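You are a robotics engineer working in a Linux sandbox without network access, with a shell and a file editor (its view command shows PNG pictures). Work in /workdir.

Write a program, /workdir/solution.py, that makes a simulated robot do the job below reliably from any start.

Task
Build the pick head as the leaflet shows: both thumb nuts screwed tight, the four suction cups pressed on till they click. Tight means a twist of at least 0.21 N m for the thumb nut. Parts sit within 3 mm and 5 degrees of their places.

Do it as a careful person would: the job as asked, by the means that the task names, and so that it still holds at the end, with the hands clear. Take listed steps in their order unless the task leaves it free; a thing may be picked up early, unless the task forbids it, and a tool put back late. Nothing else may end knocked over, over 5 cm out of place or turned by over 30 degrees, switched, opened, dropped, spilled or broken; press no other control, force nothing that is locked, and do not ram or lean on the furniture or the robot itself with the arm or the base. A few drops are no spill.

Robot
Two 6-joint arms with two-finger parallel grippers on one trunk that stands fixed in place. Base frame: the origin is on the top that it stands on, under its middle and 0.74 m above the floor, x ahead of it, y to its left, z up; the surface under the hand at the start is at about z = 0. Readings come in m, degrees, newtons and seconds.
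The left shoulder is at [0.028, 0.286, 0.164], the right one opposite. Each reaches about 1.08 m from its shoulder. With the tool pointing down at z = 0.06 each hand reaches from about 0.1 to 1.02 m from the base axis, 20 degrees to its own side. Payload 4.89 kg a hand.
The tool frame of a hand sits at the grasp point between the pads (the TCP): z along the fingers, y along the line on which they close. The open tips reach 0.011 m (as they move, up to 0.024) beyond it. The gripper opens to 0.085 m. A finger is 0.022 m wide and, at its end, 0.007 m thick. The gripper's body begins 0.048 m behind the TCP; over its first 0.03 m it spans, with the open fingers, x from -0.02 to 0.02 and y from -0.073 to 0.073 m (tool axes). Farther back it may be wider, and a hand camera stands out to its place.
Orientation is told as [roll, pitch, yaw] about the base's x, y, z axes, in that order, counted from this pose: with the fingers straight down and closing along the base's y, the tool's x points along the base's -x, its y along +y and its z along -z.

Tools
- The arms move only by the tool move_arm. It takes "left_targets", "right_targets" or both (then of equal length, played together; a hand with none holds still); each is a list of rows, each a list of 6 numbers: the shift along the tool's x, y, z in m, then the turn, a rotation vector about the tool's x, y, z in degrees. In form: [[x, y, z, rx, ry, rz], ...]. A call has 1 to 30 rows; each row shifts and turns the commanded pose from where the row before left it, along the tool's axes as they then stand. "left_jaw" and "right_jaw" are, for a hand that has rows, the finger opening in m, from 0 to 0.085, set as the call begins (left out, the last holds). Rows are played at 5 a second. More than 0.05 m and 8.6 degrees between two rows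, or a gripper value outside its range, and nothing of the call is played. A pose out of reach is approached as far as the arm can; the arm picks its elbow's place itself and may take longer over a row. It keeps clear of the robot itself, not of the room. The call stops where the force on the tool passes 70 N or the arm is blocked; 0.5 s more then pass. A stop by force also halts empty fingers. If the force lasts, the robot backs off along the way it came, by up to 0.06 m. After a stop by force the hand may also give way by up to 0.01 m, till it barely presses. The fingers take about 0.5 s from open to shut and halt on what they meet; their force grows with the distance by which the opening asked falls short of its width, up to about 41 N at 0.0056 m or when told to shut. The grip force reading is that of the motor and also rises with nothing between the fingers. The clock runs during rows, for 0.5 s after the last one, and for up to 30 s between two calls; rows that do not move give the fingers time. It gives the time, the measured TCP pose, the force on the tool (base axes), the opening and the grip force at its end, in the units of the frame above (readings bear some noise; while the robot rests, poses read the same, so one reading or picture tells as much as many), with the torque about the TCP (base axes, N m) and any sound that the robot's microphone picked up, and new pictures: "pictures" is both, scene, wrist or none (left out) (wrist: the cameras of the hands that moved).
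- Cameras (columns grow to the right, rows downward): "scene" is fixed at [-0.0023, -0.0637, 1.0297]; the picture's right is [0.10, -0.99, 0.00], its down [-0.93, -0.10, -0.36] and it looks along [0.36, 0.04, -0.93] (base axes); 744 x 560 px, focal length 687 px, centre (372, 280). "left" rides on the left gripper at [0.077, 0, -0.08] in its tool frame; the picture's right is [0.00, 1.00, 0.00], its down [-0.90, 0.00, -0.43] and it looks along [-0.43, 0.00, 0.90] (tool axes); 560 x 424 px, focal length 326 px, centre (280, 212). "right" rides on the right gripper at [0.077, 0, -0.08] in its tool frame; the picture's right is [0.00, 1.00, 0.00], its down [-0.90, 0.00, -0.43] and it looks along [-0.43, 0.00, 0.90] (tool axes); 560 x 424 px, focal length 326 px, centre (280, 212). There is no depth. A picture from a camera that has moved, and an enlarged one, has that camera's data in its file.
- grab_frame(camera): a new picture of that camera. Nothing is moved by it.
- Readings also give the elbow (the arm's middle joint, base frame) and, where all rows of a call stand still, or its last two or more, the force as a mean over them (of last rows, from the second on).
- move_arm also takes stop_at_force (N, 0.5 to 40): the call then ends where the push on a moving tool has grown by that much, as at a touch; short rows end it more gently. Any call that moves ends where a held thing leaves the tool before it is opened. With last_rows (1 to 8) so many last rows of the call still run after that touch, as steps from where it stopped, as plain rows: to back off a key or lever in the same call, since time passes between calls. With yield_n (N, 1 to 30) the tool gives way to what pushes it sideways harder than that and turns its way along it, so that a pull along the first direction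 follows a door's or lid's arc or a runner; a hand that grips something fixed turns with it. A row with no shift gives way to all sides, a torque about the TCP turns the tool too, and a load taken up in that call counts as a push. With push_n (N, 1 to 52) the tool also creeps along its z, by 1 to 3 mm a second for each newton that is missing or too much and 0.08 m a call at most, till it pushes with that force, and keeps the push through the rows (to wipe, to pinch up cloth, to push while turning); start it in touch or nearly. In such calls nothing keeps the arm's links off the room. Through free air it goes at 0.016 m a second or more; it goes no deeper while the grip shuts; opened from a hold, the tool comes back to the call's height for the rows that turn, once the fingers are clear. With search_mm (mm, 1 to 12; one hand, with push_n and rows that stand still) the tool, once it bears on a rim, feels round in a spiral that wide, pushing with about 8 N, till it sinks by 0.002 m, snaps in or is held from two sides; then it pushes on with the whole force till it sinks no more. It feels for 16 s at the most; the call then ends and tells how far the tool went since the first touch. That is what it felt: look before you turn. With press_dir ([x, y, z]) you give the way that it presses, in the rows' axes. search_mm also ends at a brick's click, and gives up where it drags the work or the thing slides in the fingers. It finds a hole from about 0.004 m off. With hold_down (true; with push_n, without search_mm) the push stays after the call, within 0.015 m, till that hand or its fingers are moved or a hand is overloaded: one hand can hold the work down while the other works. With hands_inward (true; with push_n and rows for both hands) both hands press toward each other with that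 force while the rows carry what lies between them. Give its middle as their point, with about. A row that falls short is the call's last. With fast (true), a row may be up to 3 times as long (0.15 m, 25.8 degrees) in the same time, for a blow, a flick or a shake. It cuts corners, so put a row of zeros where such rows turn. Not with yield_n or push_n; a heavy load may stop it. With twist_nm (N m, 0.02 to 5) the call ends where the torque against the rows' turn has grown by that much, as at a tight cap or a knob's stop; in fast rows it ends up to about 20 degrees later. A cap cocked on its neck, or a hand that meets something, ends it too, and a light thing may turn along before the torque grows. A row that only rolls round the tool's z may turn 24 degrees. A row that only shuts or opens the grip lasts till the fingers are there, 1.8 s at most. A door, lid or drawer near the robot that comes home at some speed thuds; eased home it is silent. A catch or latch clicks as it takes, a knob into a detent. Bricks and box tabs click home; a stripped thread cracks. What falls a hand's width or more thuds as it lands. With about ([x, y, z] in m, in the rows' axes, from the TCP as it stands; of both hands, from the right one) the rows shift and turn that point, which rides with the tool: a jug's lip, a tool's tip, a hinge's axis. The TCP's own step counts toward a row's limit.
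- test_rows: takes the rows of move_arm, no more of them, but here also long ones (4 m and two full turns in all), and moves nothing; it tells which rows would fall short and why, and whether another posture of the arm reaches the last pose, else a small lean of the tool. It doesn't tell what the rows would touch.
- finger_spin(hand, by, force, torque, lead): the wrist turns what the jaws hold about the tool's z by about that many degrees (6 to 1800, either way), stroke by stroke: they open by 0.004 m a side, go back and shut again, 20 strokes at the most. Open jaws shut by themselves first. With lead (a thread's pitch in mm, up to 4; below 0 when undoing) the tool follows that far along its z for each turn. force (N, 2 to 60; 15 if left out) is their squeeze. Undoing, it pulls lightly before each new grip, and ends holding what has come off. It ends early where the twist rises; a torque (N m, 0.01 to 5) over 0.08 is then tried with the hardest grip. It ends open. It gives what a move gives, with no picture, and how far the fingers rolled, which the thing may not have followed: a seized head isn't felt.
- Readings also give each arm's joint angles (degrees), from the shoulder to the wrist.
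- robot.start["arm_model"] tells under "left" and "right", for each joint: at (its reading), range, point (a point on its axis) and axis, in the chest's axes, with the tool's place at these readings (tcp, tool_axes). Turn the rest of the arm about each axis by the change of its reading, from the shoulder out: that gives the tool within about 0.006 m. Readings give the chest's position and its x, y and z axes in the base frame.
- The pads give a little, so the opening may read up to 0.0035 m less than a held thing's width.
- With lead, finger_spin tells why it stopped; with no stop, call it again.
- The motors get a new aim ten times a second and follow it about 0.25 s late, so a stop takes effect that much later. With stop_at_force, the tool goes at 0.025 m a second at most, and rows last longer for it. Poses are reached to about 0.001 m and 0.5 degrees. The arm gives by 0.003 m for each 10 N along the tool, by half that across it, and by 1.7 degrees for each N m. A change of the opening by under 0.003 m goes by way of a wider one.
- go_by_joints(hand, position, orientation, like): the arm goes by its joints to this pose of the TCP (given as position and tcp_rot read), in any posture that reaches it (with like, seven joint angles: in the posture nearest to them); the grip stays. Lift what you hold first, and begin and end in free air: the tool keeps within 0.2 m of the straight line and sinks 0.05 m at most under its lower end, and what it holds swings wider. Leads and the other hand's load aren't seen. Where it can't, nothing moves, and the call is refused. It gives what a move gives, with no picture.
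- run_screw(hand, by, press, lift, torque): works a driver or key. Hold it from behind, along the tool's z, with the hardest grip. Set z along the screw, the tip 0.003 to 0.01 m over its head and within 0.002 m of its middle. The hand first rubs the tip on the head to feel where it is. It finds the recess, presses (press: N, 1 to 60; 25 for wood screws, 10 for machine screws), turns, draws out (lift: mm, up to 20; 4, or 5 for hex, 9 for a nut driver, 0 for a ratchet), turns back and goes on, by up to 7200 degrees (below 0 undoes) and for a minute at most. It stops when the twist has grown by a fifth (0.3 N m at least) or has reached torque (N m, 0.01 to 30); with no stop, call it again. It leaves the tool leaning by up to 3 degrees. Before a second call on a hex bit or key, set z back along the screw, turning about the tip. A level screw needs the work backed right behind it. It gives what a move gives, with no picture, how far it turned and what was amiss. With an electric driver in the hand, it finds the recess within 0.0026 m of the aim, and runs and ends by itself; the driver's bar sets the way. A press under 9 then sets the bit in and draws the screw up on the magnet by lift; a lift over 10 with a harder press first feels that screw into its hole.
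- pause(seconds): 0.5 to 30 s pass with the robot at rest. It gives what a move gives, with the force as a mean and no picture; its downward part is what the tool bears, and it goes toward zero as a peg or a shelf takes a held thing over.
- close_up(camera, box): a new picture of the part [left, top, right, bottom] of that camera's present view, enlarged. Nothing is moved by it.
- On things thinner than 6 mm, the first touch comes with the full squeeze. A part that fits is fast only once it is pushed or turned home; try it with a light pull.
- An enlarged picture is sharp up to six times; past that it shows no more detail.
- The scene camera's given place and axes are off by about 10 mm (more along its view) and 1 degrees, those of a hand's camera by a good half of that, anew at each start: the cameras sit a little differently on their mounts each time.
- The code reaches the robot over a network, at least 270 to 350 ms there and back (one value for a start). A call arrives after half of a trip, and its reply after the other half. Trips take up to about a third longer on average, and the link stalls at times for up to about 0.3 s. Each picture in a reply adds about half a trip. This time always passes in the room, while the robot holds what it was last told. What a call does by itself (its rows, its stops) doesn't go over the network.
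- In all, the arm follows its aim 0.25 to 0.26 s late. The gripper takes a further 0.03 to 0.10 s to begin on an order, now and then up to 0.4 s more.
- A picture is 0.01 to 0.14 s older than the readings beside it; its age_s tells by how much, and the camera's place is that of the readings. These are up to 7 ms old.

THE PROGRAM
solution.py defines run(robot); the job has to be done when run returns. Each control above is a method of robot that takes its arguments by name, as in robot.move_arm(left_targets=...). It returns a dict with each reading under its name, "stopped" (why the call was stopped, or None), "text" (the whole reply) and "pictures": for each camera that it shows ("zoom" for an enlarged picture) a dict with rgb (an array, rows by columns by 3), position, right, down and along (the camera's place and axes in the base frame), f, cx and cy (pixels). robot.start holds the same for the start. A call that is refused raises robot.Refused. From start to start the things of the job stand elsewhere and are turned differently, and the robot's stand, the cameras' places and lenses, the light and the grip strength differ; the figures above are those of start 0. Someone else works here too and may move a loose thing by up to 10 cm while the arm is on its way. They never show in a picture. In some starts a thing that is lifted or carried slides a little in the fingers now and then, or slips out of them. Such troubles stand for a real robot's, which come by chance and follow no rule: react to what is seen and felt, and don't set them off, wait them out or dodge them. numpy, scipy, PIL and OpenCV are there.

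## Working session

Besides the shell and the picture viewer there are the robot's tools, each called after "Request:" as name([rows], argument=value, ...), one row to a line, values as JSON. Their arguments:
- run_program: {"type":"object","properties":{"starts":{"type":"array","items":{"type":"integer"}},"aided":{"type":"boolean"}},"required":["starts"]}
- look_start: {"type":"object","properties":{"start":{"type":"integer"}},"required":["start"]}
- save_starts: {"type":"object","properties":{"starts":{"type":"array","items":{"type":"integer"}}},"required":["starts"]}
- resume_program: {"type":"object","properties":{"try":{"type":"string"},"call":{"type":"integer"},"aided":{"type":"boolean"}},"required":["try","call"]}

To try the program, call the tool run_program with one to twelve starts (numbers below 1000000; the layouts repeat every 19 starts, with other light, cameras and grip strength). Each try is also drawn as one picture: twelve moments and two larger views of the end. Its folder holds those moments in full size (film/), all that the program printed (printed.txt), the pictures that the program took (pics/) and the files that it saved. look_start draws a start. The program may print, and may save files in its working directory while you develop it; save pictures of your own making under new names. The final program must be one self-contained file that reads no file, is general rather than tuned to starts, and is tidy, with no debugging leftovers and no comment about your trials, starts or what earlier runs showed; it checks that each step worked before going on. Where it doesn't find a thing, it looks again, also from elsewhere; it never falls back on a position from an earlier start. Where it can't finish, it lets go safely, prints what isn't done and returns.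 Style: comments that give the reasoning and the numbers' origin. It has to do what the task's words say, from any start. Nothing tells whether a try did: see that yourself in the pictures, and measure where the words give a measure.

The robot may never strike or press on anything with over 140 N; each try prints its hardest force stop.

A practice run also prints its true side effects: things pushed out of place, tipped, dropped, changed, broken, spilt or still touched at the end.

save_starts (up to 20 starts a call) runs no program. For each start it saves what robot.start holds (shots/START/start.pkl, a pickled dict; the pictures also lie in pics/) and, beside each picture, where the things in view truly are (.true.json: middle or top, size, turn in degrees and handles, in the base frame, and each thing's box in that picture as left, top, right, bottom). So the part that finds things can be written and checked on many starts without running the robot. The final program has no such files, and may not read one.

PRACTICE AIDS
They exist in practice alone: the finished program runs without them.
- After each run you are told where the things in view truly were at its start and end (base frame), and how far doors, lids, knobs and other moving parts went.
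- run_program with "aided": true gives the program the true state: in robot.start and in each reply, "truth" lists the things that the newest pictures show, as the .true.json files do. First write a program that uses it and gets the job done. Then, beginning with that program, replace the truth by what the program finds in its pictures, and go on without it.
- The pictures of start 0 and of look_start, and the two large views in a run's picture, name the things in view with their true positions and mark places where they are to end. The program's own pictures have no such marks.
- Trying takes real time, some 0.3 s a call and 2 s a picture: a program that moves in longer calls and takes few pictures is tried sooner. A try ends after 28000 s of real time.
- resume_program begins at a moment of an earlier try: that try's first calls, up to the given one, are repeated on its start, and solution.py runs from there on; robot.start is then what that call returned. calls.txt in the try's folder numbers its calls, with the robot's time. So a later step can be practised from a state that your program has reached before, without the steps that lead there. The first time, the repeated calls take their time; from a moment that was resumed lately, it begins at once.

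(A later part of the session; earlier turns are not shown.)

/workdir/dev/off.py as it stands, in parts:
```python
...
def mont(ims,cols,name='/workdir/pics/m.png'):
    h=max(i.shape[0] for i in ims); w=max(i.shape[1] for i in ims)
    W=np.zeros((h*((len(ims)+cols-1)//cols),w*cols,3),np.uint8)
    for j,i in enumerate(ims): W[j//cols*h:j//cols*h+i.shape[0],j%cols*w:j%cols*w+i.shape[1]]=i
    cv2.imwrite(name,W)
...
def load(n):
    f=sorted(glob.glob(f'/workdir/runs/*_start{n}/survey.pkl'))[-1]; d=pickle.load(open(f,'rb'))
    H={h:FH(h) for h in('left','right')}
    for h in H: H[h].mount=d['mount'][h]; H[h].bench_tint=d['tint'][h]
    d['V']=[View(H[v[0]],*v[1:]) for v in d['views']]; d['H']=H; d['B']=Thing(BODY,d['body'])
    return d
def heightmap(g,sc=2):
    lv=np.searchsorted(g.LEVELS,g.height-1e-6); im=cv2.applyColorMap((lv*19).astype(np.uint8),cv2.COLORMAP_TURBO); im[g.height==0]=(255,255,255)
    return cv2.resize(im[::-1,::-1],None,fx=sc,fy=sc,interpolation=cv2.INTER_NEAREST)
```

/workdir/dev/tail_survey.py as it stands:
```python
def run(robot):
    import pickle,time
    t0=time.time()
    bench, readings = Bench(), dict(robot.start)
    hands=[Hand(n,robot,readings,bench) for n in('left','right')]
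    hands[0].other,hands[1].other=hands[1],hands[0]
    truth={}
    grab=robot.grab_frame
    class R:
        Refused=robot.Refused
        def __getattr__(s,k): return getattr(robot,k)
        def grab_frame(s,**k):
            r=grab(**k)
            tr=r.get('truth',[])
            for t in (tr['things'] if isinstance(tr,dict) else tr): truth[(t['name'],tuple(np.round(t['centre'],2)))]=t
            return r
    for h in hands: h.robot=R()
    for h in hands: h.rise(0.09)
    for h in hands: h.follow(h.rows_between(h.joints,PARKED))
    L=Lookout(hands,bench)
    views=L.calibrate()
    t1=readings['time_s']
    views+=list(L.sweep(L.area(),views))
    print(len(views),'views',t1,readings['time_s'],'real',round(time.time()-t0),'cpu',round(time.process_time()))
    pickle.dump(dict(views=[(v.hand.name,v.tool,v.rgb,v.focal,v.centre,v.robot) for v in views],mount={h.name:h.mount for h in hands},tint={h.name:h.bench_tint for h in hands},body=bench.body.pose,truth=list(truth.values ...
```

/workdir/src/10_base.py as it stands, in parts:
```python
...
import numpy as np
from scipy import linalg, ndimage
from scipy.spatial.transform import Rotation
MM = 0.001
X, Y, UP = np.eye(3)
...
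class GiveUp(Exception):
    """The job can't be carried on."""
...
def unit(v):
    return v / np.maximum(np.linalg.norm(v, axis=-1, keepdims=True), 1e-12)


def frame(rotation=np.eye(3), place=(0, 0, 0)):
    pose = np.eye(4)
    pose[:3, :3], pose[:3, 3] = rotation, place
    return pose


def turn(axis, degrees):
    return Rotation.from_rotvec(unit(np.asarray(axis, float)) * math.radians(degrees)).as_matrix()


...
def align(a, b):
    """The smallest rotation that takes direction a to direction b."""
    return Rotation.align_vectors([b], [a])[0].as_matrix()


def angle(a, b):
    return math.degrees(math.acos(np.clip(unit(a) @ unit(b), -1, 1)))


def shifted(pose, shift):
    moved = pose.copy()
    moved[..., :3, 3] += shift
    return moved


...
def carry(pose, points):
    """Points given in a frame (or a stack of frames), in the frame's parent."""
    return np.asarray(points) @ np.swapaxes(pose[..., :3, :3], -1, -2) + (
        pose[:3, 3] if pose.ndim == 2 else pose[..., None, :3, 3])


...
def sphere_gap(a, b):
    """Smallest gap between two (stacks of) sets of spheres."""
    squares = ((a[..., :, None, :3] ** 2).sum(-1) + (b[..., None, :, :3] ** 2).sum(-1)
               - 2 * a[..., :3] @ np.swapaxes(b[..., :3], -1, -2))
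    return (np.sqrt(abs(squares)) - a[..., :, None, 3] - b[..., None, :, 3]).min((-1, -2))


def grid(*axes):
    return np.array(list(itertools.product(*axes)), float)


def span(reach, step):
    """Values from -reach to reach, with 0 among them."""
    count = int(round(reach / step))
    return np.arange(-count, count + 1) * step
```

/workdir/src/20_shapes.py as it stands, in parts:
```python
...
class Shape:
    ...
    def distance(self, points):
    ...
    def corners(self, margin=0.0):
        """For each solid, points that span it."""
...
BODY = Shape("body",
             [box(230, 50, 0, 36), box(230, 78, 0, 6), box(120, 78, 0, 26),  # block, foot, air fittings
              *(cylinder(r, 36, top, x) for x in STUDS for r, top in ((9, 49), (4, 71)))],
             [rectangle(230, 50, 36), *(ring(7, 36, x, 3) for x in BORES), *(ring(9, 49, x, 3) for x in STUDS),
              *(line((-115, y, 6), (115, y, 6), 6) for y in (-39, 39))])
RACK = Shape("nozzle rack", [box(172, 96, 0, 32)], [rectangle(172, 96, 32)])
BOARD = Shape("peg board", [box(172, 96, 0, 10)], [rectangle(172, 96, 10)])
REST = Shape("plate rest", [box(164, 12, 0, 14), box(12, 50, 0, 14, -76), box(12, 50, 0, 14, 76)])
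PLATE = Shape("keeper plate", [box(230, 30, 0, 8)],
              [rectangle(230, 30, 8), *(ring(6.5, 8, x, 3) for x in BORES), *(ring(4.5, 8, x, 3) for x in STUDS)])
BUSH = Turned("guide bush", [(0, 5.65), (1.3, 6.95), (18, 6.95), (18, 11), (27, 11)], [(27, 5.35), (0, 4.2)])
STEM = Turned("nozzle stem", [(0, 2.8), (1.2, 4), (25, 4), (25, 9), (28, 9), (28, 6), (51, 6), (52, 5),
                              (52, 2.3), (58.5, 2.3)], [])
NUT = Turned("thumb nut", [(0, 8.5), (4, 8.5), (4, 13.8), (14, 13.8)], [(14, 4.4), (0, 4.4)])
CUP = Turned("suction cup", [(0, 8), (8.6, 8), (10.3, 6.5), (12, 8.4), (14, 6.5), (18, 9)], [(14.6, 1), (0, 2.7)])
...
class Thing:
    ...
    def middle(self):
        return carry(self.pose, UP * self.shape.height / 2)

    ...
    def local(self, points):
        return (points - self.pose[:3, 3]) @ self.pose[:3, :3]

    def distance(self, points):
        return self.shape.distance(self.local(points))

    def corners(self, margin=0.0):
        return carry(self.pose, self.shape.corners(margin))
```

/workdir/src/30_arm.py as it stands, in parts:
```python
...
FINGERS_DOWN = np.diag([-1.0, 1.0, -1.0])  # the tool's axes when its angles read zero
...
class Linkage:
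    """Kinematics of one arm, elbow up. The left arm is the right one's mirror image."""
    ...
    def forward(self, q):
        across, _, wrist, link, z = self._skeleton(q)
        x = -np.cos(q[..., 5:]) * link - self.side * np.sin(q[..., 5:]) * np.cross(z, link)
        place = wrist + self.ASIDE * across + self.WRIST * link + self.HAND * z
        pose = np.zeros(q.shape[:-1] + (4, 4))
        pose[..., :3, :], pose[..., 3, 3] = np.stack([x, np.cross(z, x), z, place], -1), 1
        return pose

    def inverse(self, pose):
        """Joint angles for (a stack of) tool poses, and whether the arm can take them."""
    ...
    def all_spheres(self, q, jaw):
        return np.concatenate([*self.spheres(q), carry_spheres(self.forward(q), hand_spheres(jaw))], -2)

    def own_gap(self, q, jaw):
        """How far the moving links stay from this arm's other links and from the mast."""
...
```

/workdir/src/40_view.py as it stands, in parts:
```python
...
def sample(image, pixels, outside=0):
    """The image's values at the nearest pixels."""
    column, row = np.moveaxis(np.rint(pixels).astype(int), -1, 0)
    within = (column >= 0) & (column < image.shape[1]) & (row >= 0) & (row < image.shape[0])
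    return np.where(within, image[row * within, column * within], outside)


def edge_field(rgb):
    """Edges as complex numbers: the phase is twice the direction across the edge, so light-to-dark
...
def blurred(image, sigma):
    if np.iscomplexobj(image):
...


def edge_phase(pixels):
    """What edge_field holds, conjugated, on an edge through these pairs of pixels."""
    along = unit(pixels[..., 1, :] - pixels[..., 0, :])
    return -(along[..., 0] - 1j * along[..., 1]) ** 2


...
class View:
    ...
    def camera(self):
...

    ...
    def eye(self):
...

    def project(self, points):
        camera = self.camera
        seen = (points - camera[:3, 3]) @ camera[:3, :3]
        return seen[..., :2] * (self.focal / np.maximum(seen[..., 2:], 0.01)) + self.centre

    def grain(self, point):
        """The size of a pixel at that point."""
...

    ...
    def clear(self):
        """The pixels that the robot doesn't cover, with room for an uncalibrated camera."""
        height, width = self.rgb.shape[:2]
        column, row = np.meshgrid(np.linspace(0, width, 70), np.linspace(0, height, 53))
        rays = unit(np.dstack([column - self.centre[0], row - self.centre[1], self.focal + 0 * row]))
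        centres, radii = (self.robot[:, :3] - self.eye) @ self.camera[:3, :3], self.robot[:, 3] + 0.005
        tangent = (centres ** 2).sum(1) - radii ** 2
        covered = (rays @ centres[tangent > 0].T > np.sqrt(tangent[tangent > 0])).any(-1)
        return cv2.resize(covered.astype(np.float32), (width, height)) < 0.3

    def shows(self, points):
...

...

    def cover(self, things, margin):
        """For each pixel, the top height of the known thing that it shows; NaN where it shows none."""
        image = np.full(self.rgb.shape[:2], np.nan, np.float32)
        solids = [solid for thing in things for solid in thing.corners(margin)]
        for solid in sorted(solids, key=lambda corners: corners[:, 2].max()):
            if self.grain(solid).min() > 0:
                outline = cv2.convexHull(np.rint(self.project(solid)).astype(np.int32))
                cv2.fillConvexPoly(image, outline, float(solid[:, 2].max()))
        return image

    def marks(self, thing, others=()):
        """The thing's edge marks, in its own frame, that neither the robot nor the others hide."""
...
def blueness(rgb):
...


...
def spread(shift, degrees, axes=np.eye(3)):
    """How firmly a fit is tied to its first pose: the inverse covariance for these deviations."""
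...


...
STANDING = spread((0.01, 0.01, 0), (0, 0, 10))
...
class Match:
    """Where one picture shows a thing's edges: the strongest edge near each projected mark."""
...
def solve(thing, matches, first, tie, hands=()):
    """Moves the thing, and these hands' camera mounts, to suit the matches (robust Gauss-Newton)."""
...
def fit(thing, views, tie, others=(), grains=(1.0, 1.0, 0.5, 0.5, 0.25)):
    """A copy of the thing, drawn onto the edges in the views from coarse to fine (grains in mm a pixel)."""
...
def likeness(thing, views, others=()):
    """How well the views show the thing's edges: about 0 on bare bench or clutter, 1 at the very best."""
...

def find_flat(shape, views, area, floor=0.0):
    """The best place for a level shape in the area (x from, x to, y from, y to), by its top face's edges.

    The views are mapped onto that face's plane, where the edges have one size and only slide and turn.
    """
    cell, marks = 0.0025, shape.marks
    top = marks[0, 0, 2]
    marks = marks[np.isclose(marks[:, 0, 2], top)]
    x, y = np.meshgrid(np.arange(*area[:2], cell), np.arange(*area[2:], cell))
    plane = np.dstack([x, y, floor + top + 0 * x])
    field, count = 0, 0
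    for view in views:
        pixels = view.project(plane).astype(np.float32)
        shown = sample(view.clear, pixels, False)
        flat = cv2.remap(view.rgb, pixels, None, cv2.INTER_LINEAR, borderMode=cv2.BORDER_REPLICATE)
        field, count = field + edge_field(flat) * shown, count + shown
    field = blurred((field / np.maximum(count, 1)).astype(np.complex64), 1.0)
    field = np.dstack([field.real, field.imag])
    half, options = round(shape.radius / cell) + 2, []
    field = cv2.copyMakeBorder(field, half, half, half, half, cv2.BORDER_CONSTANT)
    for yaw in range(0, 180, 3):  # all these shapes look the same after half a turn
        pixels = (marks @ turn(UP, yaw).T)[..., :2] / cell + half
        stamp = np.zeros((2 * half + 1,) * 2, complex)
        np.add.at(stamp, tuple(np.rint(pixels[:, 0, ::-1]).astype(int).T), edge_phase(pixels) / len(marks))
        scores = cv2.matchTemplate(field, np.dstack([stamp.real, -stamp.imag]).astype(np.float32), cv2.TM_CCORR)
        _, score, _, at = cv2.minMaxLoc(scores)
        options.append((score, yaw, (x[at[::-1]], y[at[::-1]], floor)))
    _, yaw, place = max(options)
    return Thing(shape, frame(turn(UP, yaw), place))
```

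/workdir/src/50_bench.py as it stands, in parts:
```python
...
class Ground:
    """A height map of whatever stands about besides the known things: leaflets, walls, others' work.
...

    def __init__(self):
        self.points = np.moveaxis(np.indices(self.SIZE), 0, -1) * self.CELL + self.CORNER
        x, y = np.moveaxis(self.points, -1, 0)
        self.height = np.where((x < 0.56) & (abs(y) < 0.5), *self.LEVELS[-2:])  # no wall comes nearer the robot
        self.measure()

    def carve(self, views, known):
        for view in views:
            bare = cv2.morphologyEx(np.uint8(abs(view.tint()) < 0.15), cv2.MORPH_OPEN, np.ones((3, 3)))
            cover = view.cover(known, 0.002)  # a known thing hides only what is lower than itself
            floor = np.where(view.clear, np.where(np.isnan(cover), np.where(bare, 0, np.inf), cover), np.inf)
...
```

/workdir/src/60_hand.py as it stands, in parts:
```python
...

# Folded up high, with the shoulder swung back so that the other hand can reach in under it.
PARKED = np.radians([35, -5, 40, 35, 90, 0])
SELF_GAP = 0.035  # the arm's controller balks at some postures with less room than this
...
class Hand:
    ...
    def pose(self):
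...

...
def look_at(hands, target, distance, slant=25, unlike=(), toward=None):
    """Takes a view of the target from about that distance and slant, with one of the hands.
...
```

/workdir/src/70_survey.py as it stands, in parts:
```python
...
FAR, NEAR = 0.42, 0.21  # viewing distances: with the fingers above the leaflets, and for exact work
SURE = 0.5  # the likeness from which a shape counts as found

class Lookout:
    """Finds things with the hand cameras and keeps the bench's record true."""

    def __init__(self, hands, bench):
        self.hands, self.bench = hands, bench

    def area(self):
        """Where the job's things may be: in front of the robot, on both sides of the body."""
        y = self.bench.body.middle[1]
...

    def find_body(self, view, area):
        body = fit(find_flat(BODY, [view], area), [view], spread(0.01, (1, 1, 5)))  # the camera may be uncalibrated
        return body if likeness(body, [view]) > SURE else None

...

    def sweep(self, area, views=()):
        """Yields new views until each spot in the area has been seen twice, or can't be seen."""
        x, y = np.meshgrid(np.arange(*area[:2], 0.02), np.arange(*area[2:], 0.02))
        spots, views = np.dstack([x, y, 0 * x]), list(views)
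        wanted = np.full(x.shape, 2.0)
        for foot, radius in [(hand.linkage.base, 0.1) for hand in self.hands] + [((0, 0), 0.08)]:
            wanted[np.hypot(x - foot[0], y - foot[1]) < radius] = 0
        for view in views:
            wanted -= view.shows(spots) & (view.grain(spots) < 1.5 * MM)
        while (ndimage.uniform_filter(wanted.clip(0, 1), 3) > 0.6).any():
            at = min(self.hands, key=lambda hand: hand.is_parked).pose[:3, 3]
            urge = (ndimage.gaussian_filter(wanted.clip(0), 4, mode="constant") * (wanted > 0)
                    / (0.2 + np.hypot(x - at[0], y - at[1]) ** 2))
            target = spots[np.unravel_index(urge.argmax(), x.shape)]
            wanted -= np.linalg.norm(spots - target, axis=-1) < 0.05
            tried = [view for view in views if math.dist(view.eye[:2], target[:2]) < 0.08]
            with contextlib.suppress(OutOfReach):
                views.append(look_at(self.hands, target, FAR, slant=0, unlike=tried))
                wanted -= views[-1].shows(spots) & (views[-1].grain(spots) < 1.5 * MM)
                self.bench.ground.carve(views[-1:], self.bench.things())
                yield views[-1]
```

```bash
cd /workdir && python3 - <<'E'
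p='/workdir/src/60_hand.py'; s=open(p).read()
s=s.replace("PARKED = np.radians([35, -5, 40, 35, 90, 0])","PARKED = np.radians([35, -5, 22, 60, 90, 0])")
s=s.replace("# Folded up high,","# Raised high,")
open(p,'w').write(s)
p='/workdir/src/70_survey.py'; s=open(p).read()
a=s.index('    def find_body('); b=s.index('    def sweep(')
s=s[:a]+'''    def sight_body(self, view, x, y, reach):
        """The body as this one view shows it, which may come from an uncalibrated camera; or None."""
        body = find_flat(BODY, [view], (x - reach, x + reach, y - reach, y + reach))
        body = fit(body, [view], spread(0.01, (1, 1, 5)))
        if body.pose[1, 0] < 0:
            body.pose = body.pose @ frame(turn(UP, 180))
        return body if likeness(body, [view]) > SURE else None

    def find_body(self):
        for x, y in itertools.product((0.3, 0.4, 0.2), (-0.1, -0.35, 0.15, 0.4)):
            with contextlib.suppress(Setback):
                if seen := self.sight_body(look_at(self.hands, np.array([x, y, 0]), FAR, slant=0), x, y, 0.35):
                    heading = unit(seen.pose[:3, 0] * [1, 1, 0])
                    return Thing(BODY, frame(np.c_[heading, np.cross(UP, heading), UP], seen.middle * [1, 1, 0]))
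        raise GiveUp("the body is nowhere to be seen")

    def calibrate(self, distance, matches):
        """Learns where each camera sits on its hand from two more views of the body; adds to the matches.

        Turning the hand tells a shifted camera from a shifted body; near and far views together
        tell a shifted camera from a turned one.
        """
        body = self.bench.body
        for hand in sorted(self.hands, key=lambda hand: hand.is_parked):
            wanted, tried = len(matches) + 2, []
            for _ in range(5):
                with contextlib.suppress(Setback):
                    tried.append(view := look_at([hand], body.middle, distance, unlike=tried))
                    if seen := self.sight_body(view, *body.middle[:2], 0.15):
                        matches.append(Match(view, seen, view.marks(seen, [seen]), 2))
                if len(matches) == wanted:
                    break
            else:
                raise GiveUp(f"the {hand.name} camera can't be calibrated")
        for _ in range(2):
            solve(body, matches, body.pose, STANDING, self.hands)
            matches[:] = [Match(match.view, body, match.view.marks(body, [body]), 2) for match in matches]

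'''+s[b:]
open(p,'w').write(s)
p='/workdir/dev/tail_survey.py'; s=open(p).read()
s=s.replace('''    views=L.calibrate()
''','''    bench.body=L.find_body(); M=[]; L.calibrate(FAR,M); views=[m.view for m in M]; bench.ground.carve(views,[bench.body])
''').replace('''    print(len(views)''','''    L.calibrate(NEAR,M); views+=[m.view for m in M[4:]]
    print(len(views)''')
open(p,'w').write(s)
E
cat > dev/t8.py <<'E'
from off import *
st=pickle.load(open('/workdir/shots/0/start.pkl','rb'))
L={h:Linkage(h,st) for h in('left','right')}
a,b=[l.all_spheres(PARKED,0.085) for l in L.values()]
print(sphere_gap(a,b),L['left'].own_gap(PARKED,0.085),L['right'].forward(PARKED)[:3,3],(b[:,1]-b[:,3]).min(),(b[:,0]-b[:,3]).min(),(b[:,2]+b[:,3]).max(),L['right'].inverse(L['right'].forward(PARKED)))
o=[]
for i in range(19):
    st=pickle.load(open(f'/workdir/shots/{i}/start.pkl','rb'))
    q={h:L[h].inverse(shifted(frame(FINGERS_DOWN,st[h+'_position']),0.09*UP))[0] for h in L}
    Q={h:np.linspace(q[h],PARKED,30) for h in L}
    sp={h:L[h].all_spheres(Q[h],.085) for h in L}
    o.append([sphere_gap(sp['left'],sp['right'][0]).min(),sphere_gap(sp['right'],sp['left'][-1]).min(),*[L[h].own_gap(Q[h],.085).min() for h in L],*[-(sp[h][:,:,0]+sp[h][:,:,3]).max() for h in L],*[-(sp[h][0,:,0]+sp[h][0,:,3]).max() for h in L]])
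print(np.min(o,0))
E
cat > dev/t10.py <<'E'
from off import *
NAMES={'nozzle rack':RACK,'peg board':BOARD,'keeper plate':PLATE}
ims=[]
for n in map(int,sys.argv[1:]):
    d=load(n); V=d['V']; y=d['B'].middle[1]; area=(0.0,0.6,y-.47,y+.47); K=[d['B']]; t0=time.time()
    o=[]
    for sh,fl in((RACK,0),(BOARD,0),(PLATE,0.014)):
        t=find_flat(sh,V,area,fl); vs=sorted([v for v in V if v.shows(t.middle)],key=lambda v:v.grain(t.middle))[:5]
        t=fit(t,vs,STANDING,K); tr=[x for x in d['truth'] if x['name']==sh.name][0]
        o.append(f"{sh.name} {((t.middle-tr['centre'])*1000).round(1)[:2]} {(np.degrees(np.arctan2(t.pose[1,0],t.pose[0,0]))-tr['yaw']+90)%180-90:.1f} L{likeness(t,vs,K):.2f}"); K.append(t)
    K.append(Thing(REST,shifted(t.pose,-0.014*UP))); t1=time.time()
    g=Ground(); g.carve(V,K); ims.append(heightmap(g)[:,200:])
    print(n,(d['B'].middle*1000).round(1)[:2],*o,round(t1-t0,1),round(time.time()-t1,1))
    pickle.dump([(k.shape.name,k.pose) for k in K],open(f'/workdir/dev/fix{n}.pkl','wb'))
mont(ims[:4],2)
E
cd dev; export OMP_NUM_THREADS=1; python3 t8.py; python3 t10.py 18 3 16 4 0 1 2 7 10 11 17
```

```text
0.15065592507168846 0.10551525137240182 [ 0.2419 -0.1289  0.8533] -0.4918 -0.11627883251104651 1.0868811210651352 (array([ 0.6109, -0.0873,  0.384 ,  1.0472,  1.5708, -0.    ]), np.True_)
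[ 0.1157  0.1108  0.0944  0.091  -0.7437 -0.6912 -0.7437 -0.6912]
18 [279.8 -45. ] nozzle rack [0.4 0.3] 0.1 L0.99 peg board [-0.1  0.5] 0.0 L0.90 keeper plate [ 0.  -0.4] 0.1 L0.95 5.1 3.4
3 [280.1   4.8] nozzle rack [ 0.4 -0.3] -0.6 L0.96 peg board [-0.1  0.3] 0.1 L0.90 keeper plate [ 0.3 -0.5] -0.4 L0.95 5.6 3.9
16 [230.   5.] nozzle rack [-0.1 -0.1] -0.0 L0.98 peg board [-0.2  0.1] 0.2 L0.84 keeper plate [-0.2 -0.1] 0.0 L0.94 4.9 2.4
4 [230.    5.1] nozzle rack [-0.2 -0.3] 0.0 L0.99 peg board [-0.3  0.3] 0.1 L0.88 keeper plate [-0.8  0. ] -0.3 L0.94 5.1 2.6
0 [280.  -94.8] nozzle rack [ 0.  -0.1] -0.1 L0.99 peg board [-0.3  0.3] 0.2 L0.81 keeper plate [-0.1 -0.7] -0.6 L0.95 5.5 3.6
1 [280.   5.] nozzle rack [ 0.1 -0.5] 0.0 L0.98 peg board [ 0.  -0.3] -0.3 L0.80 keeper plate [-0.5 -0.6] 0.0 L0.96 5.0 3.5
2 [280.1 -95. ] nozzle rack [ 0.1 -0. ] -0.0 L0.99 peg board [0.1 0.3] -0.0 L0.83 keeper plate [0.3 0.2] 0.2 L0.96 5.3 2.4
7 [279.8 -45. ] nozzle rack [ 0.6 -0.2] 0.0 L0.97 peg board [0.2 0.3] 0.1 L0.83 keeper plate [-0.9  0.7] 0.3 L0.95 3.7 2.4
10 [280.    5.2] nozzle rack [-0.2 -0.4] 0.4 L0.98 peg board [0.  0.3] 0.1 L0.90 keeper plate [-0.1  0.3] 0.1 L0.96 3.5 2.0
11 [280.    5.1] nozzle rack [ 0.8 -0.1] -0.5 L0.98 peg board [-0.2  0.6] -0.1 L0.81 keeper plate [-0.9 -0.2] -0.4 L0.94 3.5 2.0
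17 [280.    5.1] nozzle rack [ 0.4 -0.1] -0.2 L0.98 peg board [-0.4  0.3] 0.0 L0.87 keeper plate [-0.  -0.1] 0.2 L0.95 3.6 3.1
```

View /workdir/pics/m.png

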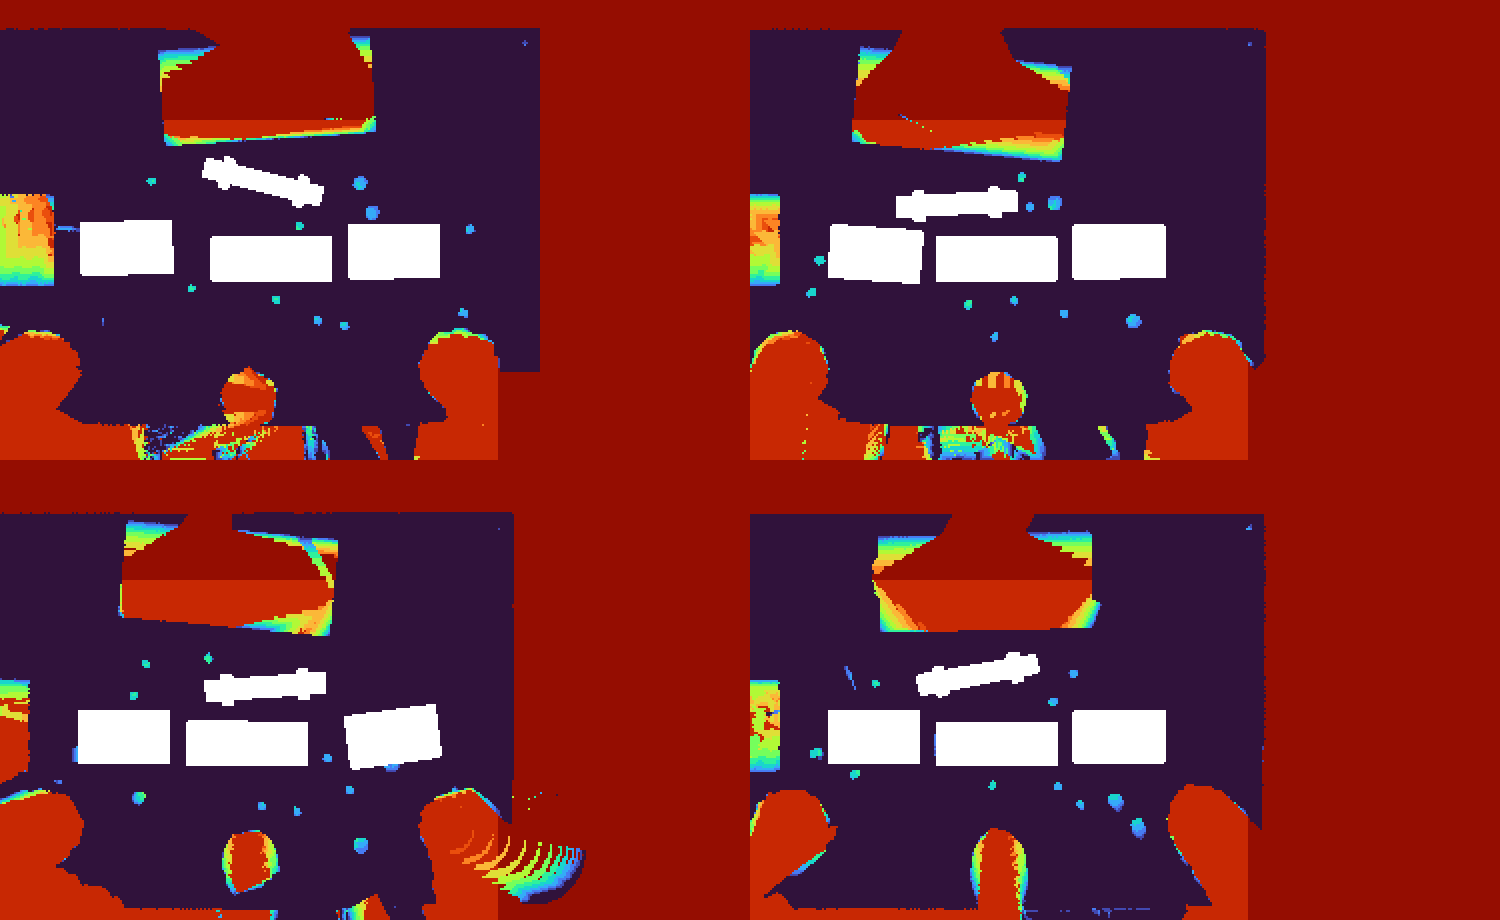

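```bash
cd /workdir && python3 - <<'E'
p='/workdir/src/10_base.py'; s=open(p).read()
s=s.replace("from scipy import linalg, ndimage","from scipy import fft, linalg, ndimage")
s=s.replace('''    return Rotation.align_vectors([b], [a])[0].as_matrix()''','''    normal = np.cross(a, b)
    return turn(normal if normal.any() else np.cross(a, (0.6, 0.8, 0)), angle(a, b))''')
open(p,'w').write(s)
p='/workdir/src/40_view.py'; s=open(p).read()
s=s.replace('''        centres, radii = (self.robot[:, :3] - self.eye) @ self.camera[:3, :3], self.robot[:, 3] + 0.005
''','''        centres = (self.robot[:, :3] - self.eye) @ self.camera[:3, :3]
        # The arm's joints have square rims beyond their spheres, and are as blue as the bench.
        radii = self.robot[:, 3] + np.where((self.robot[:, 3] > 0.041) & (self.robot[:, 2] > 0.12), 0.02, 0.005)
''')
a=s.index('def find_flat(')
s=s[:a]+'''class EdgeMap:
    """Tells for every place in an edge field at once how well some marks fit there."""

    def __init__(self, field, border):
        self.size = field.shape
        self.padded = [fft.next_fast_len(length + math.ceil(border)) for length in field.shape]
        self.spectrum = fft.fft2(blurred(field.astype(np.complex64), 1.0), self.padded)

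    def scores(self, pixels):
        stamp = np.zeros(self.padded, np.complex64)
        at = -np.rint(pixels[:, 0, ::-1]).astype(int) % self.padded
        np.add.at(stamp, tuple(at.T), edge_phase(pixels) / len(pixels))
        return fft.ifft2(self.spectrum * fft.fft2(stamp)).real[:self.size[0], :self.size[1]]


def find_flat(shape, views, area, floor=0.0):
    """The best place for a level shape in the area (x from, x to, y from, y to), by its top face's edges.

    The views are mapped onto that face's plane, where the edges have one size and only slide and turn.
    """
    cell, top = 0.0025, shape.marks[0, 0, 2]
    marks = shape.marks[np.isclose(shape.marks[:, 0, 2], top)]
    x, y = np.meshgrid(np.arange(*area[:2], cell), np.arange(*area[2:], cell))
    plane = np.dstack([x, y, floor + top + 0 * x])
    field, count = 0, 0
    for view in views:
        pixels = view.project(plane).astype(np.float32)
        shown = sample(view.clear, pixels, False)
        flat = cv2.remap(view.rgb, pixels, None, cv2.INTER_LINEAR, borderMode=cv2.BORDER_REPLICATE)
        field, count = field + edge_field(flat) * shown, count + shown
    edges, options = EdgeMap(field / np.maximum(count, 1), shape.radius / cell), []
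    for yaw in range(0, 180, 3):  # all these shapes look the same after half a turn
        scores = edges.scores((marks @ turn(UP, yaw).T)[..., :2] / cell)
        options.append((scores.max(), yaw, scores.argmax()))
    _, yaw, at = max(options)
    return Thing(shape, frame(turn(UP, yaw), (x.flat[at], y.flat[at], floor)))


def posed(shape, middle, axis):
    return Thing(shape, frame(align(UP, axis), middle - axis * shape.height / 2))


def all_axes(shape):
    """Directions for a part's axis, so close that its ends are never more than 3 mm from the next."""
    step = 0.0055 / shape.radius
    return [turn(UP, yaw) @ (math.sin(tilt), 0, math.cos(tilt))
            for tilt in np.linspace(0, math.pi, round(math.pi / step / 2) * 2 + 1)
            for yaw in np.linspace(0, 360, max(1, round(2 * math.pi * math.sin(tilt) / step)), endpoint=False)]


def find_turned(shape, views, middle, reach, axes, others):
    """The best fit of a turned part with its middle within reach (x, y, z) and its axis near one of these."""
    places = middle + grid(*(span(length, 0.002) for length in reach))
    scores = np.zeros((len(axes), len(places)))
    for view in views:
        cut = view.around(middle, shape.radius + max(reach), 1.1 * MM)
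        edges = EdgeMap(edge_field(cut.rgb) * cut.clear, shape.radius / cut.grain(middle))
        origin, targets = cut.project(middle), cut.project(places)
        for row, axis in zip(scores, axes):
            thing = posed(shape, middle, axis)
            row += sample(edges.scores(cut.project(carry(thing.pose, shape.edges(thing.local(cut.eye)))) - origin),
                          targets)
    # Opposite ends look much alike at this grain, so the best few that differ are all fitted finely.
    starts = []
    for i in np.argsort(-scores.max(1)):
        if len(starts) < 3 and all(angle(axes[i], start.axis) > 35 for start in starts):
            starts.append(posed(shape, places[scores[i].argmax()], axes[i]))
    fits = [fit(start, views, spread(0.005, 8), others) for start in starts]
    return max(((likeness(thing, views, others), thing) for thing in fits), key=lambda pair: pair[0])
'''
open(p,'w').write(s)
p='/workdir/src/50_bench.py'; s=open(p).read()
s=s.replace('''    def __init__(self):
        self.points =''','''    def __init__(self, shoulders):
        self.points =''')
s=s.replace('''no wall comes nearer the robot
''','''no wall comes nearer the robot
        # The robot hides its own feet, and nothing tall can stand where its shoulders swing.
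        for radius, height in ((0.22, self.LEVELS[6]), (0.1, 0)):
            for shoulder in shoulders:
                self.height[np.hypot(x - shoulder[0], y - shoulder[1]) < radius] = height
        self.height[np.hypot(x, y) < 0.075] = 0
''')
s=s.replace('''    def __init__(self):
        self.ground = Ground()''','''    def __init__(self, shoulders):
        self.ground = Ground(shoulders)''')
open(p,'w').write(s)
p='/workdir/src/70_survey.py'; s=open(p).read()
s=s.replace('''class Lookout:''','''def signs(view, shapes, known):
    """How much each pixel suggests one of these parts (0 to 1), or NaN where it can't tell."""
    logs, tint = np.log(view.rgb + np.float32(4)), view.tint()
    if STEM in shapes:
        # A stem mirrors its surroundings, so all that marks it is that it differs from them a little.
        around = cv2.medianBlur(view.rgb, int(0.02 / view.grain(view.eye * [1, 1, 0]).clip(0.6 * MM, 2 * MM)) * 2 + 1)
        sign = (abs(blueness(view.rgb) - blueness(around)) / 0.2
                + (abs(logs[..., 1] - np.log(around[..., 1] + np.float32(4))) - 0.15).clip(0) / 0.5).clip(0, 1)
    else:
        sign = np.float32(tint > 0.3 if CUP in shapes else logs[..., 1] - logs[..., 2] > 0.35)  # blue, or brass
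    return np.where(view.clear & np.isnan(view.cover(known, 0.003)), sign, np.nan)


def hunches(views, shapes, known, area):
    """Places where the views agree on signs of such a part, the likeliest first."""
    cell = 0.003
    places = np.stack(np.meshgrid(np.arange(*area[:2], cell), np.arange(*area[2:], cell),
                                  np.array([8, 16, 26, 36, 46, 56, 68]) * MM), -1).astype(np.float32)
    votes, count = 0, 0
    for view in views:
        sign = sample(signs(view, shapes, known), view.project(places), np.nan)
        votes, count = votes + np.nan_to_num(sign), count + ~np.isnan(sign)
    votes = ndimage.gaussian_filter(votes / (count + 0.5) * (count > 1), (1.2, 1.2, 0))
    peaks = (votes == ndimage.maximum_filter(votes, (7, 7, 15))) & (votes > 0.2)
    return places[peaks][np.argsort(-votes[peaks])].astype(float), np.sort(votes[peaks])[::-1]


def best_views(views, point, count):
    """The sharpest few views of a point, from different directions."""
    chosen = []
    for view in sorted((view for view in views if view.shows(point)), key=lambda view: math.dist(view.eye, point)):
        if all(angle(view.eye - point, other.eye - point) > 10 for other in chosen):
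            chosen.append(view)
    return chosen[:count]


class Lookout:''')
open(p,'w').write(s)
E
cat >> dev/off.py <<'E'
SH={s.name:s for s in(BODY,RACK,BOARD,REST,PLATE,BUSH,STEM,NUT,CUP)}
FEET=[(0.06,0.42),(0.06,-0.42)]
def fixed(n): return [Thing(SH[a],b) for a,b in pickle.load(open(f'/workdir/dev/fix{n}.pkl','rb'))]
def near_truth(d,p):
    t=min((t for t in d['truth'] if t['name'] in('guide bush','nozzle stem','thumb nut','suction cup')),key=lambda t:math.dist(t['centre'][:2],p[:2])); return t,math.dist(t['centre'][:2],p[:2])
E
cat > dev/t11.py <<'E'
from off import *
for n in map(int,sys.argv[1:]):
    d=load(n); V=d['V']; y=d['B'].middle[1]; area=(0.0,0.6,y-.47,y+.47); K=fixed(n)
    g=Ground(FEET); g.carve(V,K)
    crowd=ndimage.uniform_filter(np.float32(g.height>0.007),15)
    known=[k for k in K if k.shape not in(RACK,BOARD)]
    for shapes in((BUSH,NUT),(CUP,),(STEM,)):
        t0=time.time(); P,vo=hunches(V,shapes,known,area); t1=time.time()
        c=sample(crowd,((P[:,:2]-g.CORNER)/g.CELL)[:,::-1]); P,vo=P[c<0.5],vo[c<0.5]
        o=[]
        for p,v in list(zip(P,vo))[:14]:
            t,dist=near_truth(d,p); vs=best_views(V,p,4)
            r=[find_turned(s,vs,np.r_[p[:2],max(p[2],0.03) if s is STEM else p[2]],(0.008,0.008,0.024 if s is STEM else 0.012),[UP],K+known[3:]) for s in shapes]
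            L,b=max(r,key=lambda x:x[0])
            o.append(f"{t['name'].split()[1][0] if dist<0.02 else '-'}{'*' if t['tilt']>5 and dist<0.02 else ''}{v:.2f}:"+'/'.join(f'{x[0]:.2f}' for x in r)[0:]+(f"({np.linalg.norm(b.middle-t['centre'])*1000:.1f},{angle(b.axis,UP):.0f})" if L>0.45 else ''))
            if L>0.5: known.append(b)
        print(n,len(P),f'{t1-t0:.1f}s {time.time()-t1:.1f}s',' '.join(o).replace('0.','.'))
E
cd dev; export OMP_NUM_THREADS=1; python3 t11.py 18 3 16 4 7
```

```text
18 10 1.5s 5.3s n.93:.46/.89(.9,1) b.93:.81/.36(.6,1) n.93:.41/.89(.9,0) b.90:.91/.43(.7,1) b.89:.88/.50(.9,2) b.87:.86/.46(1.1,0) -.34:.26/.24 -.33:.17/.08 -.31:.11/.09 -.22:.18/.17
18 13 1.6s 2.7s c.92:.71(.4,1) c.90:.60(.9,2) c.88:.65(1.5,2) c.84:.54(2.1,1) -.38:.29 -.37:.15 -.34:.09 -.33:.16 -.32:.24 -.27:.14 -.27:.13 -.25:.19 -.23:.01
18 141 2.5s 4.9s -.85:.09 s*.85:.15 s.81:.60(.8,1) -.80:.17 -.80:.13 -.79:.03 -.78:.13 s.78:.63(.9,0) -.78:.13 -.78:.08 -.78:.14 -.78:.24 -.76:.06 -.75:.23
3 8 1.8s 4.4s b.92:.85/.37(.8,0) n.89:.54/.90(1.0,1) n.89:.53/.92(.8,0) b.88:.87/.43(.7,1) b.87:.92/.62(1.6,1) b.85:.83/.52(1.6,0) -.22:.16/.13 -.20:.15/.12
3 7 2.0s 2.3s c.92:.64(.8,2) c.92:.78(.9,1) c.92:.64(.4,1) c.91:.75(.7,1) -.34:.11 -.22:.12 -.22:.15
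3 119 3.2s 4.9s s.87:.66(1.0,0) -.83:.18 -.83:.23 -.82:.21 s.80:.51(.7,0) -.80:.13 s.79:.51(.9,4) -.79:.09 -.78:.04 -.78:.10 -.77:.13 -.77:.07 -.76:.06 s.76:.54(.3,1)
16 9 1.3s 3.8s b.90:.85/.39(1.1,1) n*.89:.41/.53(1.2,15) b.88:.86/.58(1.5,1) b.88:.88/.50(1.4,1) n.85:.49/.89(1.5,2) b.79:.88/.62(4.7,2) -.40:.34/.40 -.38:.30/.34 -.30:.14/.16
16 6 1.8s 1.5s c.92:.61(.5,0) c.91:.64(.2,1) c.90:.69(.8,1) c.86:.64(.5,1) -.32:.10 -.24:.12
16 115 2.3s 4.3s -.89:.14 s.89:.72(.6,0) -.83:.09 -.82:.06 -.82:.06 -.81:.22 -.81:.00 -.81:.05 -.79:.17 -.79:.12 -.79:.08 -.78:.13 -.78:.14 s.78:.57(.8,0)
4 10 1.5s 4.2s b.91:.85/.52(1.8,1) b.89:.90/.33(1.0,1) b.88:.80/.44(1.3,1) n.86:.51/.85(1.0,1) b.84:.80/.49(.8,1) n.80:.54/.84(3.1,1) -.58:.26/.23 -.38:.31/.40 -.31:.35/.20 -.28:.10/.11
4 6 1.6s 1.6s c.92:.63(.8,1) c.92:.67(.5,1) c.91:.74(.6,1) c.81:.52(14.6,20) -.25:.17 -.21:.13
4 113 2.5s 4.3s -.90:.13 s.87:.68(.2,0) s*.84:.08 -.83:.19 -.82:.37 -.81:.08 -.81:.12 s.80:.52(.7,0) -.79:.13 -.78:.04 -.78:.05 -.77:.16 -.77:.05 -.76:.09
7 9 1.9s 4.0s n.93:.50/.90(.3,1) b.93:.88/.40(1.0,1) n.91:.50/.86(.4,2) b.91:.77/.49(1.3,0) b.90:.82/.38(1.1,1) b.90:.83/.53(.6,0) -.41:.13/.16 -.35:.26/.16 -.25:.10/.10
7 5 1.8s 1.2s c.92:.72(.8,1) c.90:.63(1.1,4) c*.90:.37 c.88:.56(1.5,1) n.22:.12
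7 170 2.2s 3.2s c*.91:.18 -.83:.14 -.82:.11 -.80:.03 -.80:.13 -.80:.12 -.79:.04 -.79:.15 -.78:.23 -.77:.12 s.77:.66(2.2,1) -.77:.10 -.77:.20 -.77:.30
```

```bash
cd /workdir && python3 - <<'E'
p='/workdir/src/70_survey.py'; s=open(p).read()
a=s.index('def signs('); b=s.index('def best_views(')
s=s[:a]+'''def signs(view, shapes, known):
    """How much each pixel suggests one of these parts (0 to 1), or NaN where it can't tell."""
    trays = [thing for thing in known if thing.shape in (RACK, BOARD)]  # parts may lie on these
    hidden = ~view.clear | ~np.isnan(view.cover([thing for thing in known if thing not in trays], 0.003))
    logs = np.log(view.rgb + np.float32(4))
    if CUP in shapes:
        sign = view.tint() > 0.3
    elif STEM not in shapes:
        sign = logs[..., 1] - logs[..., 2] > 0.35  # brass: green well above blue
    else:
        # A stem mirrors its surroundings. On the bench it is a little greyer than that and slim ...
        width = round(0.013 / (view.eye[2] / view.focal)) * 2 + 1
        sign = (-view.tint() / 0.25).clip(0, 1)
        bulk = cv2.morphologyEx(np.uint8(sign > 0.5), cv2.MORPH_OPEN, disc(width))
        sign[(cv2.dilate(bulk, disc(9)) > 0) | ~np.isnan(view.cover(trays, 0.003))] = np.nan
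        # ... and on the rack or board it is darker or lighter than they are.
        plain = np.log(cv2.medianBlur(view.rgb[..., 1].copy(), 2 * width + 1) + np.float32(4))
        tops = ~np.isnan(view.cover(trays, -0.003, faces=True))
        sign[tops] = (abs(logs[..., 1] - plain)[tops] / 0.4).clip(0, 1)
    return np.where(hidden, np.float32(np.nan), sign)


def hunches(views, shapes, known, area):
    """Places where the views agree on signs of such a part, and how strongly; the likeliest first."""
    cell = 0.003
    places = np.stack(np.meshgrid(np.arange(*area[:2], cell), np.arange(*area[2:], cell),
                                  np.array([8, 18, 28, 40, 52, 64]) * MM), -1).astype(np.float32)
    votes, count = np.zeros((2, *places.shape[:-1]), np.float32)
    for view in views:
        sign = sample(signs(view, shapes, known), view.project(places), np.nan)
        votes += np.nan_to_num(sign)
        count += ~np.isnan(sign)
    votes = ndimage.gaussian_filter(votes / (count + 0.5) * (count > 1), (1.2, 1.2, 0))
    for thing in known:
        if thing.shape in (RACK, BOARD):
            votes[thing.distance(places - 0.005 * UP) < -0.001] = 0
    peaks = (votes == ndimage.maximum_filter(votes, (7, 7, 11))) & (votes > (0.2 if STEM in shapes else 0.45))
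    return [(places[peaks][i].astype(float), votes[peaks][i]) for i in np.argsort(-votes[peaks])]


'''+s[b:]
open(p,'w').write(s)
p='/workdir/src/40_view.py'; s=open(p).read()
s=s.replace('''    def cover(self, things, margin):
        """For each pixel, the top height of the known thing that it shows; NaN where it shows none."""''','''    def cover(self, things, margin, faces=False):
        """For each pixel, the height of the thing (or top face) that it shows; NaN where it shows none."""''')
s=s.replace('''        solids = [solid for thing in things for solid in thing.corners(margin)]''','''        solids = [solid[len(solid) // 2 * faces:] for thing in things for solid in thing.corners(margin)]''')
s=s.replace('''def edge_phase(''','''def disc(width):
    return cv2.getStructuringElement(cv2.MORPH_ELLIPSE, (width, width))


def edge_phase(''')
s=s.replace('''        camera = self.camera
        seen = (points - camera[:3, 3]) @ camera[:3, :3]
        return seen[..., :2] * (self.focal / np.maximum(seen[..., 2:], 0.01)) + self.centre''','''        camera = self.camera
        lens = np.array([[self.focal, 0, self.centre[0]], [0, self.focal, self.centre[1]], [0, 0, 1]])
        matrix = lens @ np.c_[camera[:3, :3].T, -camera[:3, :3].T @ camera[:3, 3]]
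        return cv2.perspectiveTransform(points.reshape(1, -1, 3), matrix).reshape(*points.shape[:-1], 2)''') if 0 else s
open(p,'w').write(s)
E
cat > dev/t11.py <<'E'
from off import *
for n in map(int,sys.argv[1:]):
    d=load(n); V=d['V']; y=d['B'].middle[1]; area=(0.0,0.6,y-.47,y+.47); K=fixed(n)
    known=K+[posed(SH[t['name']],np.array(t['centre']),UP) for t in d['truth'] if t['name'] in('guide bush','thumb nut','suction cup')]
    t0=time.time(); P=hunches(V,(STEM,),known,area); o=[]
    for p,v in P[:14]:
        t,dist=near_truth(d,p); o.append(f"{'S' if t['name']=='nozzle stem' and dist<.03 else ''}{v:.2f}"+('' if dist<.008 else str((p*1000).round().astype(int)).replace('  ',' ')))
    print(n,len(P),f'{time.time()-t0:.1f}s',' '.join(o[:9]).replace('0.','.'))
E
cd dev; export OMP_NUM_THREADS=1; python3 t11.py 18 3 16 4 7 10 11 0 2
```

```text
18 33 1.6s S.81 .80[261 319 40] .76[267 160 40] .73[345 160 40] S.73 .69[345 322 40] .67[279 178 40] S.67 .65[279 262 40]
3 25 1.3s .83[324 162 40] .81[246 168 40] .80[252 327 40] .76[333 330 18] S.74 S.73 S.71 .71[267 312 40] S.69
16 28 1.1s .81[204 165 40] .80[288 168 40] .78[288 336 18] .78[201 342 18] .78[195 183 18] S.76 S.75 .73[222 306 40] .73[222 267 40]
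4 27 1.1s S.86 .79[195 183  8] S.77 .77[288 168 40] .75[207 165 40] .75[198 339 18] .74[219 180 40] S.74 .74[207 321 40]
7 35 1.5s .81[255 274 40] .76[255 121 40] .74[333 115 40] .70[270 136 40] S.67 .66[270 178 40] .66[ 513 -155  8] .66[336 280 40] S.64
10 25 1.2s S.85[360 120  8] .85[243 159 40] .81[324 171 40] .79[228 318 40] .70[252 222 40] .69[300 336 28] S.69 .66[246 306 40] S.66
11 26 1.3s .86[270 159 40] .82[273 312 40] S.79 .78[354 156 40] S.78 S.72 .70[288 300 40] .69[354 327 18] S.67
0 46 1.4s .89[255 68 40] .81[255 224 40] .79[336 68 40] .78[270 128 40] .76[339 227 40] S.74 .74[270 167 40] .72[273 209 40] .70[270 83 40]
2 34 1.7s .86[255 74 40] .78[336 71 40] .74[255 227 40] .72[270 131 40] .70[336 227 40] .69[270 170 40] S.66 .64[270 212 40] S.64
```

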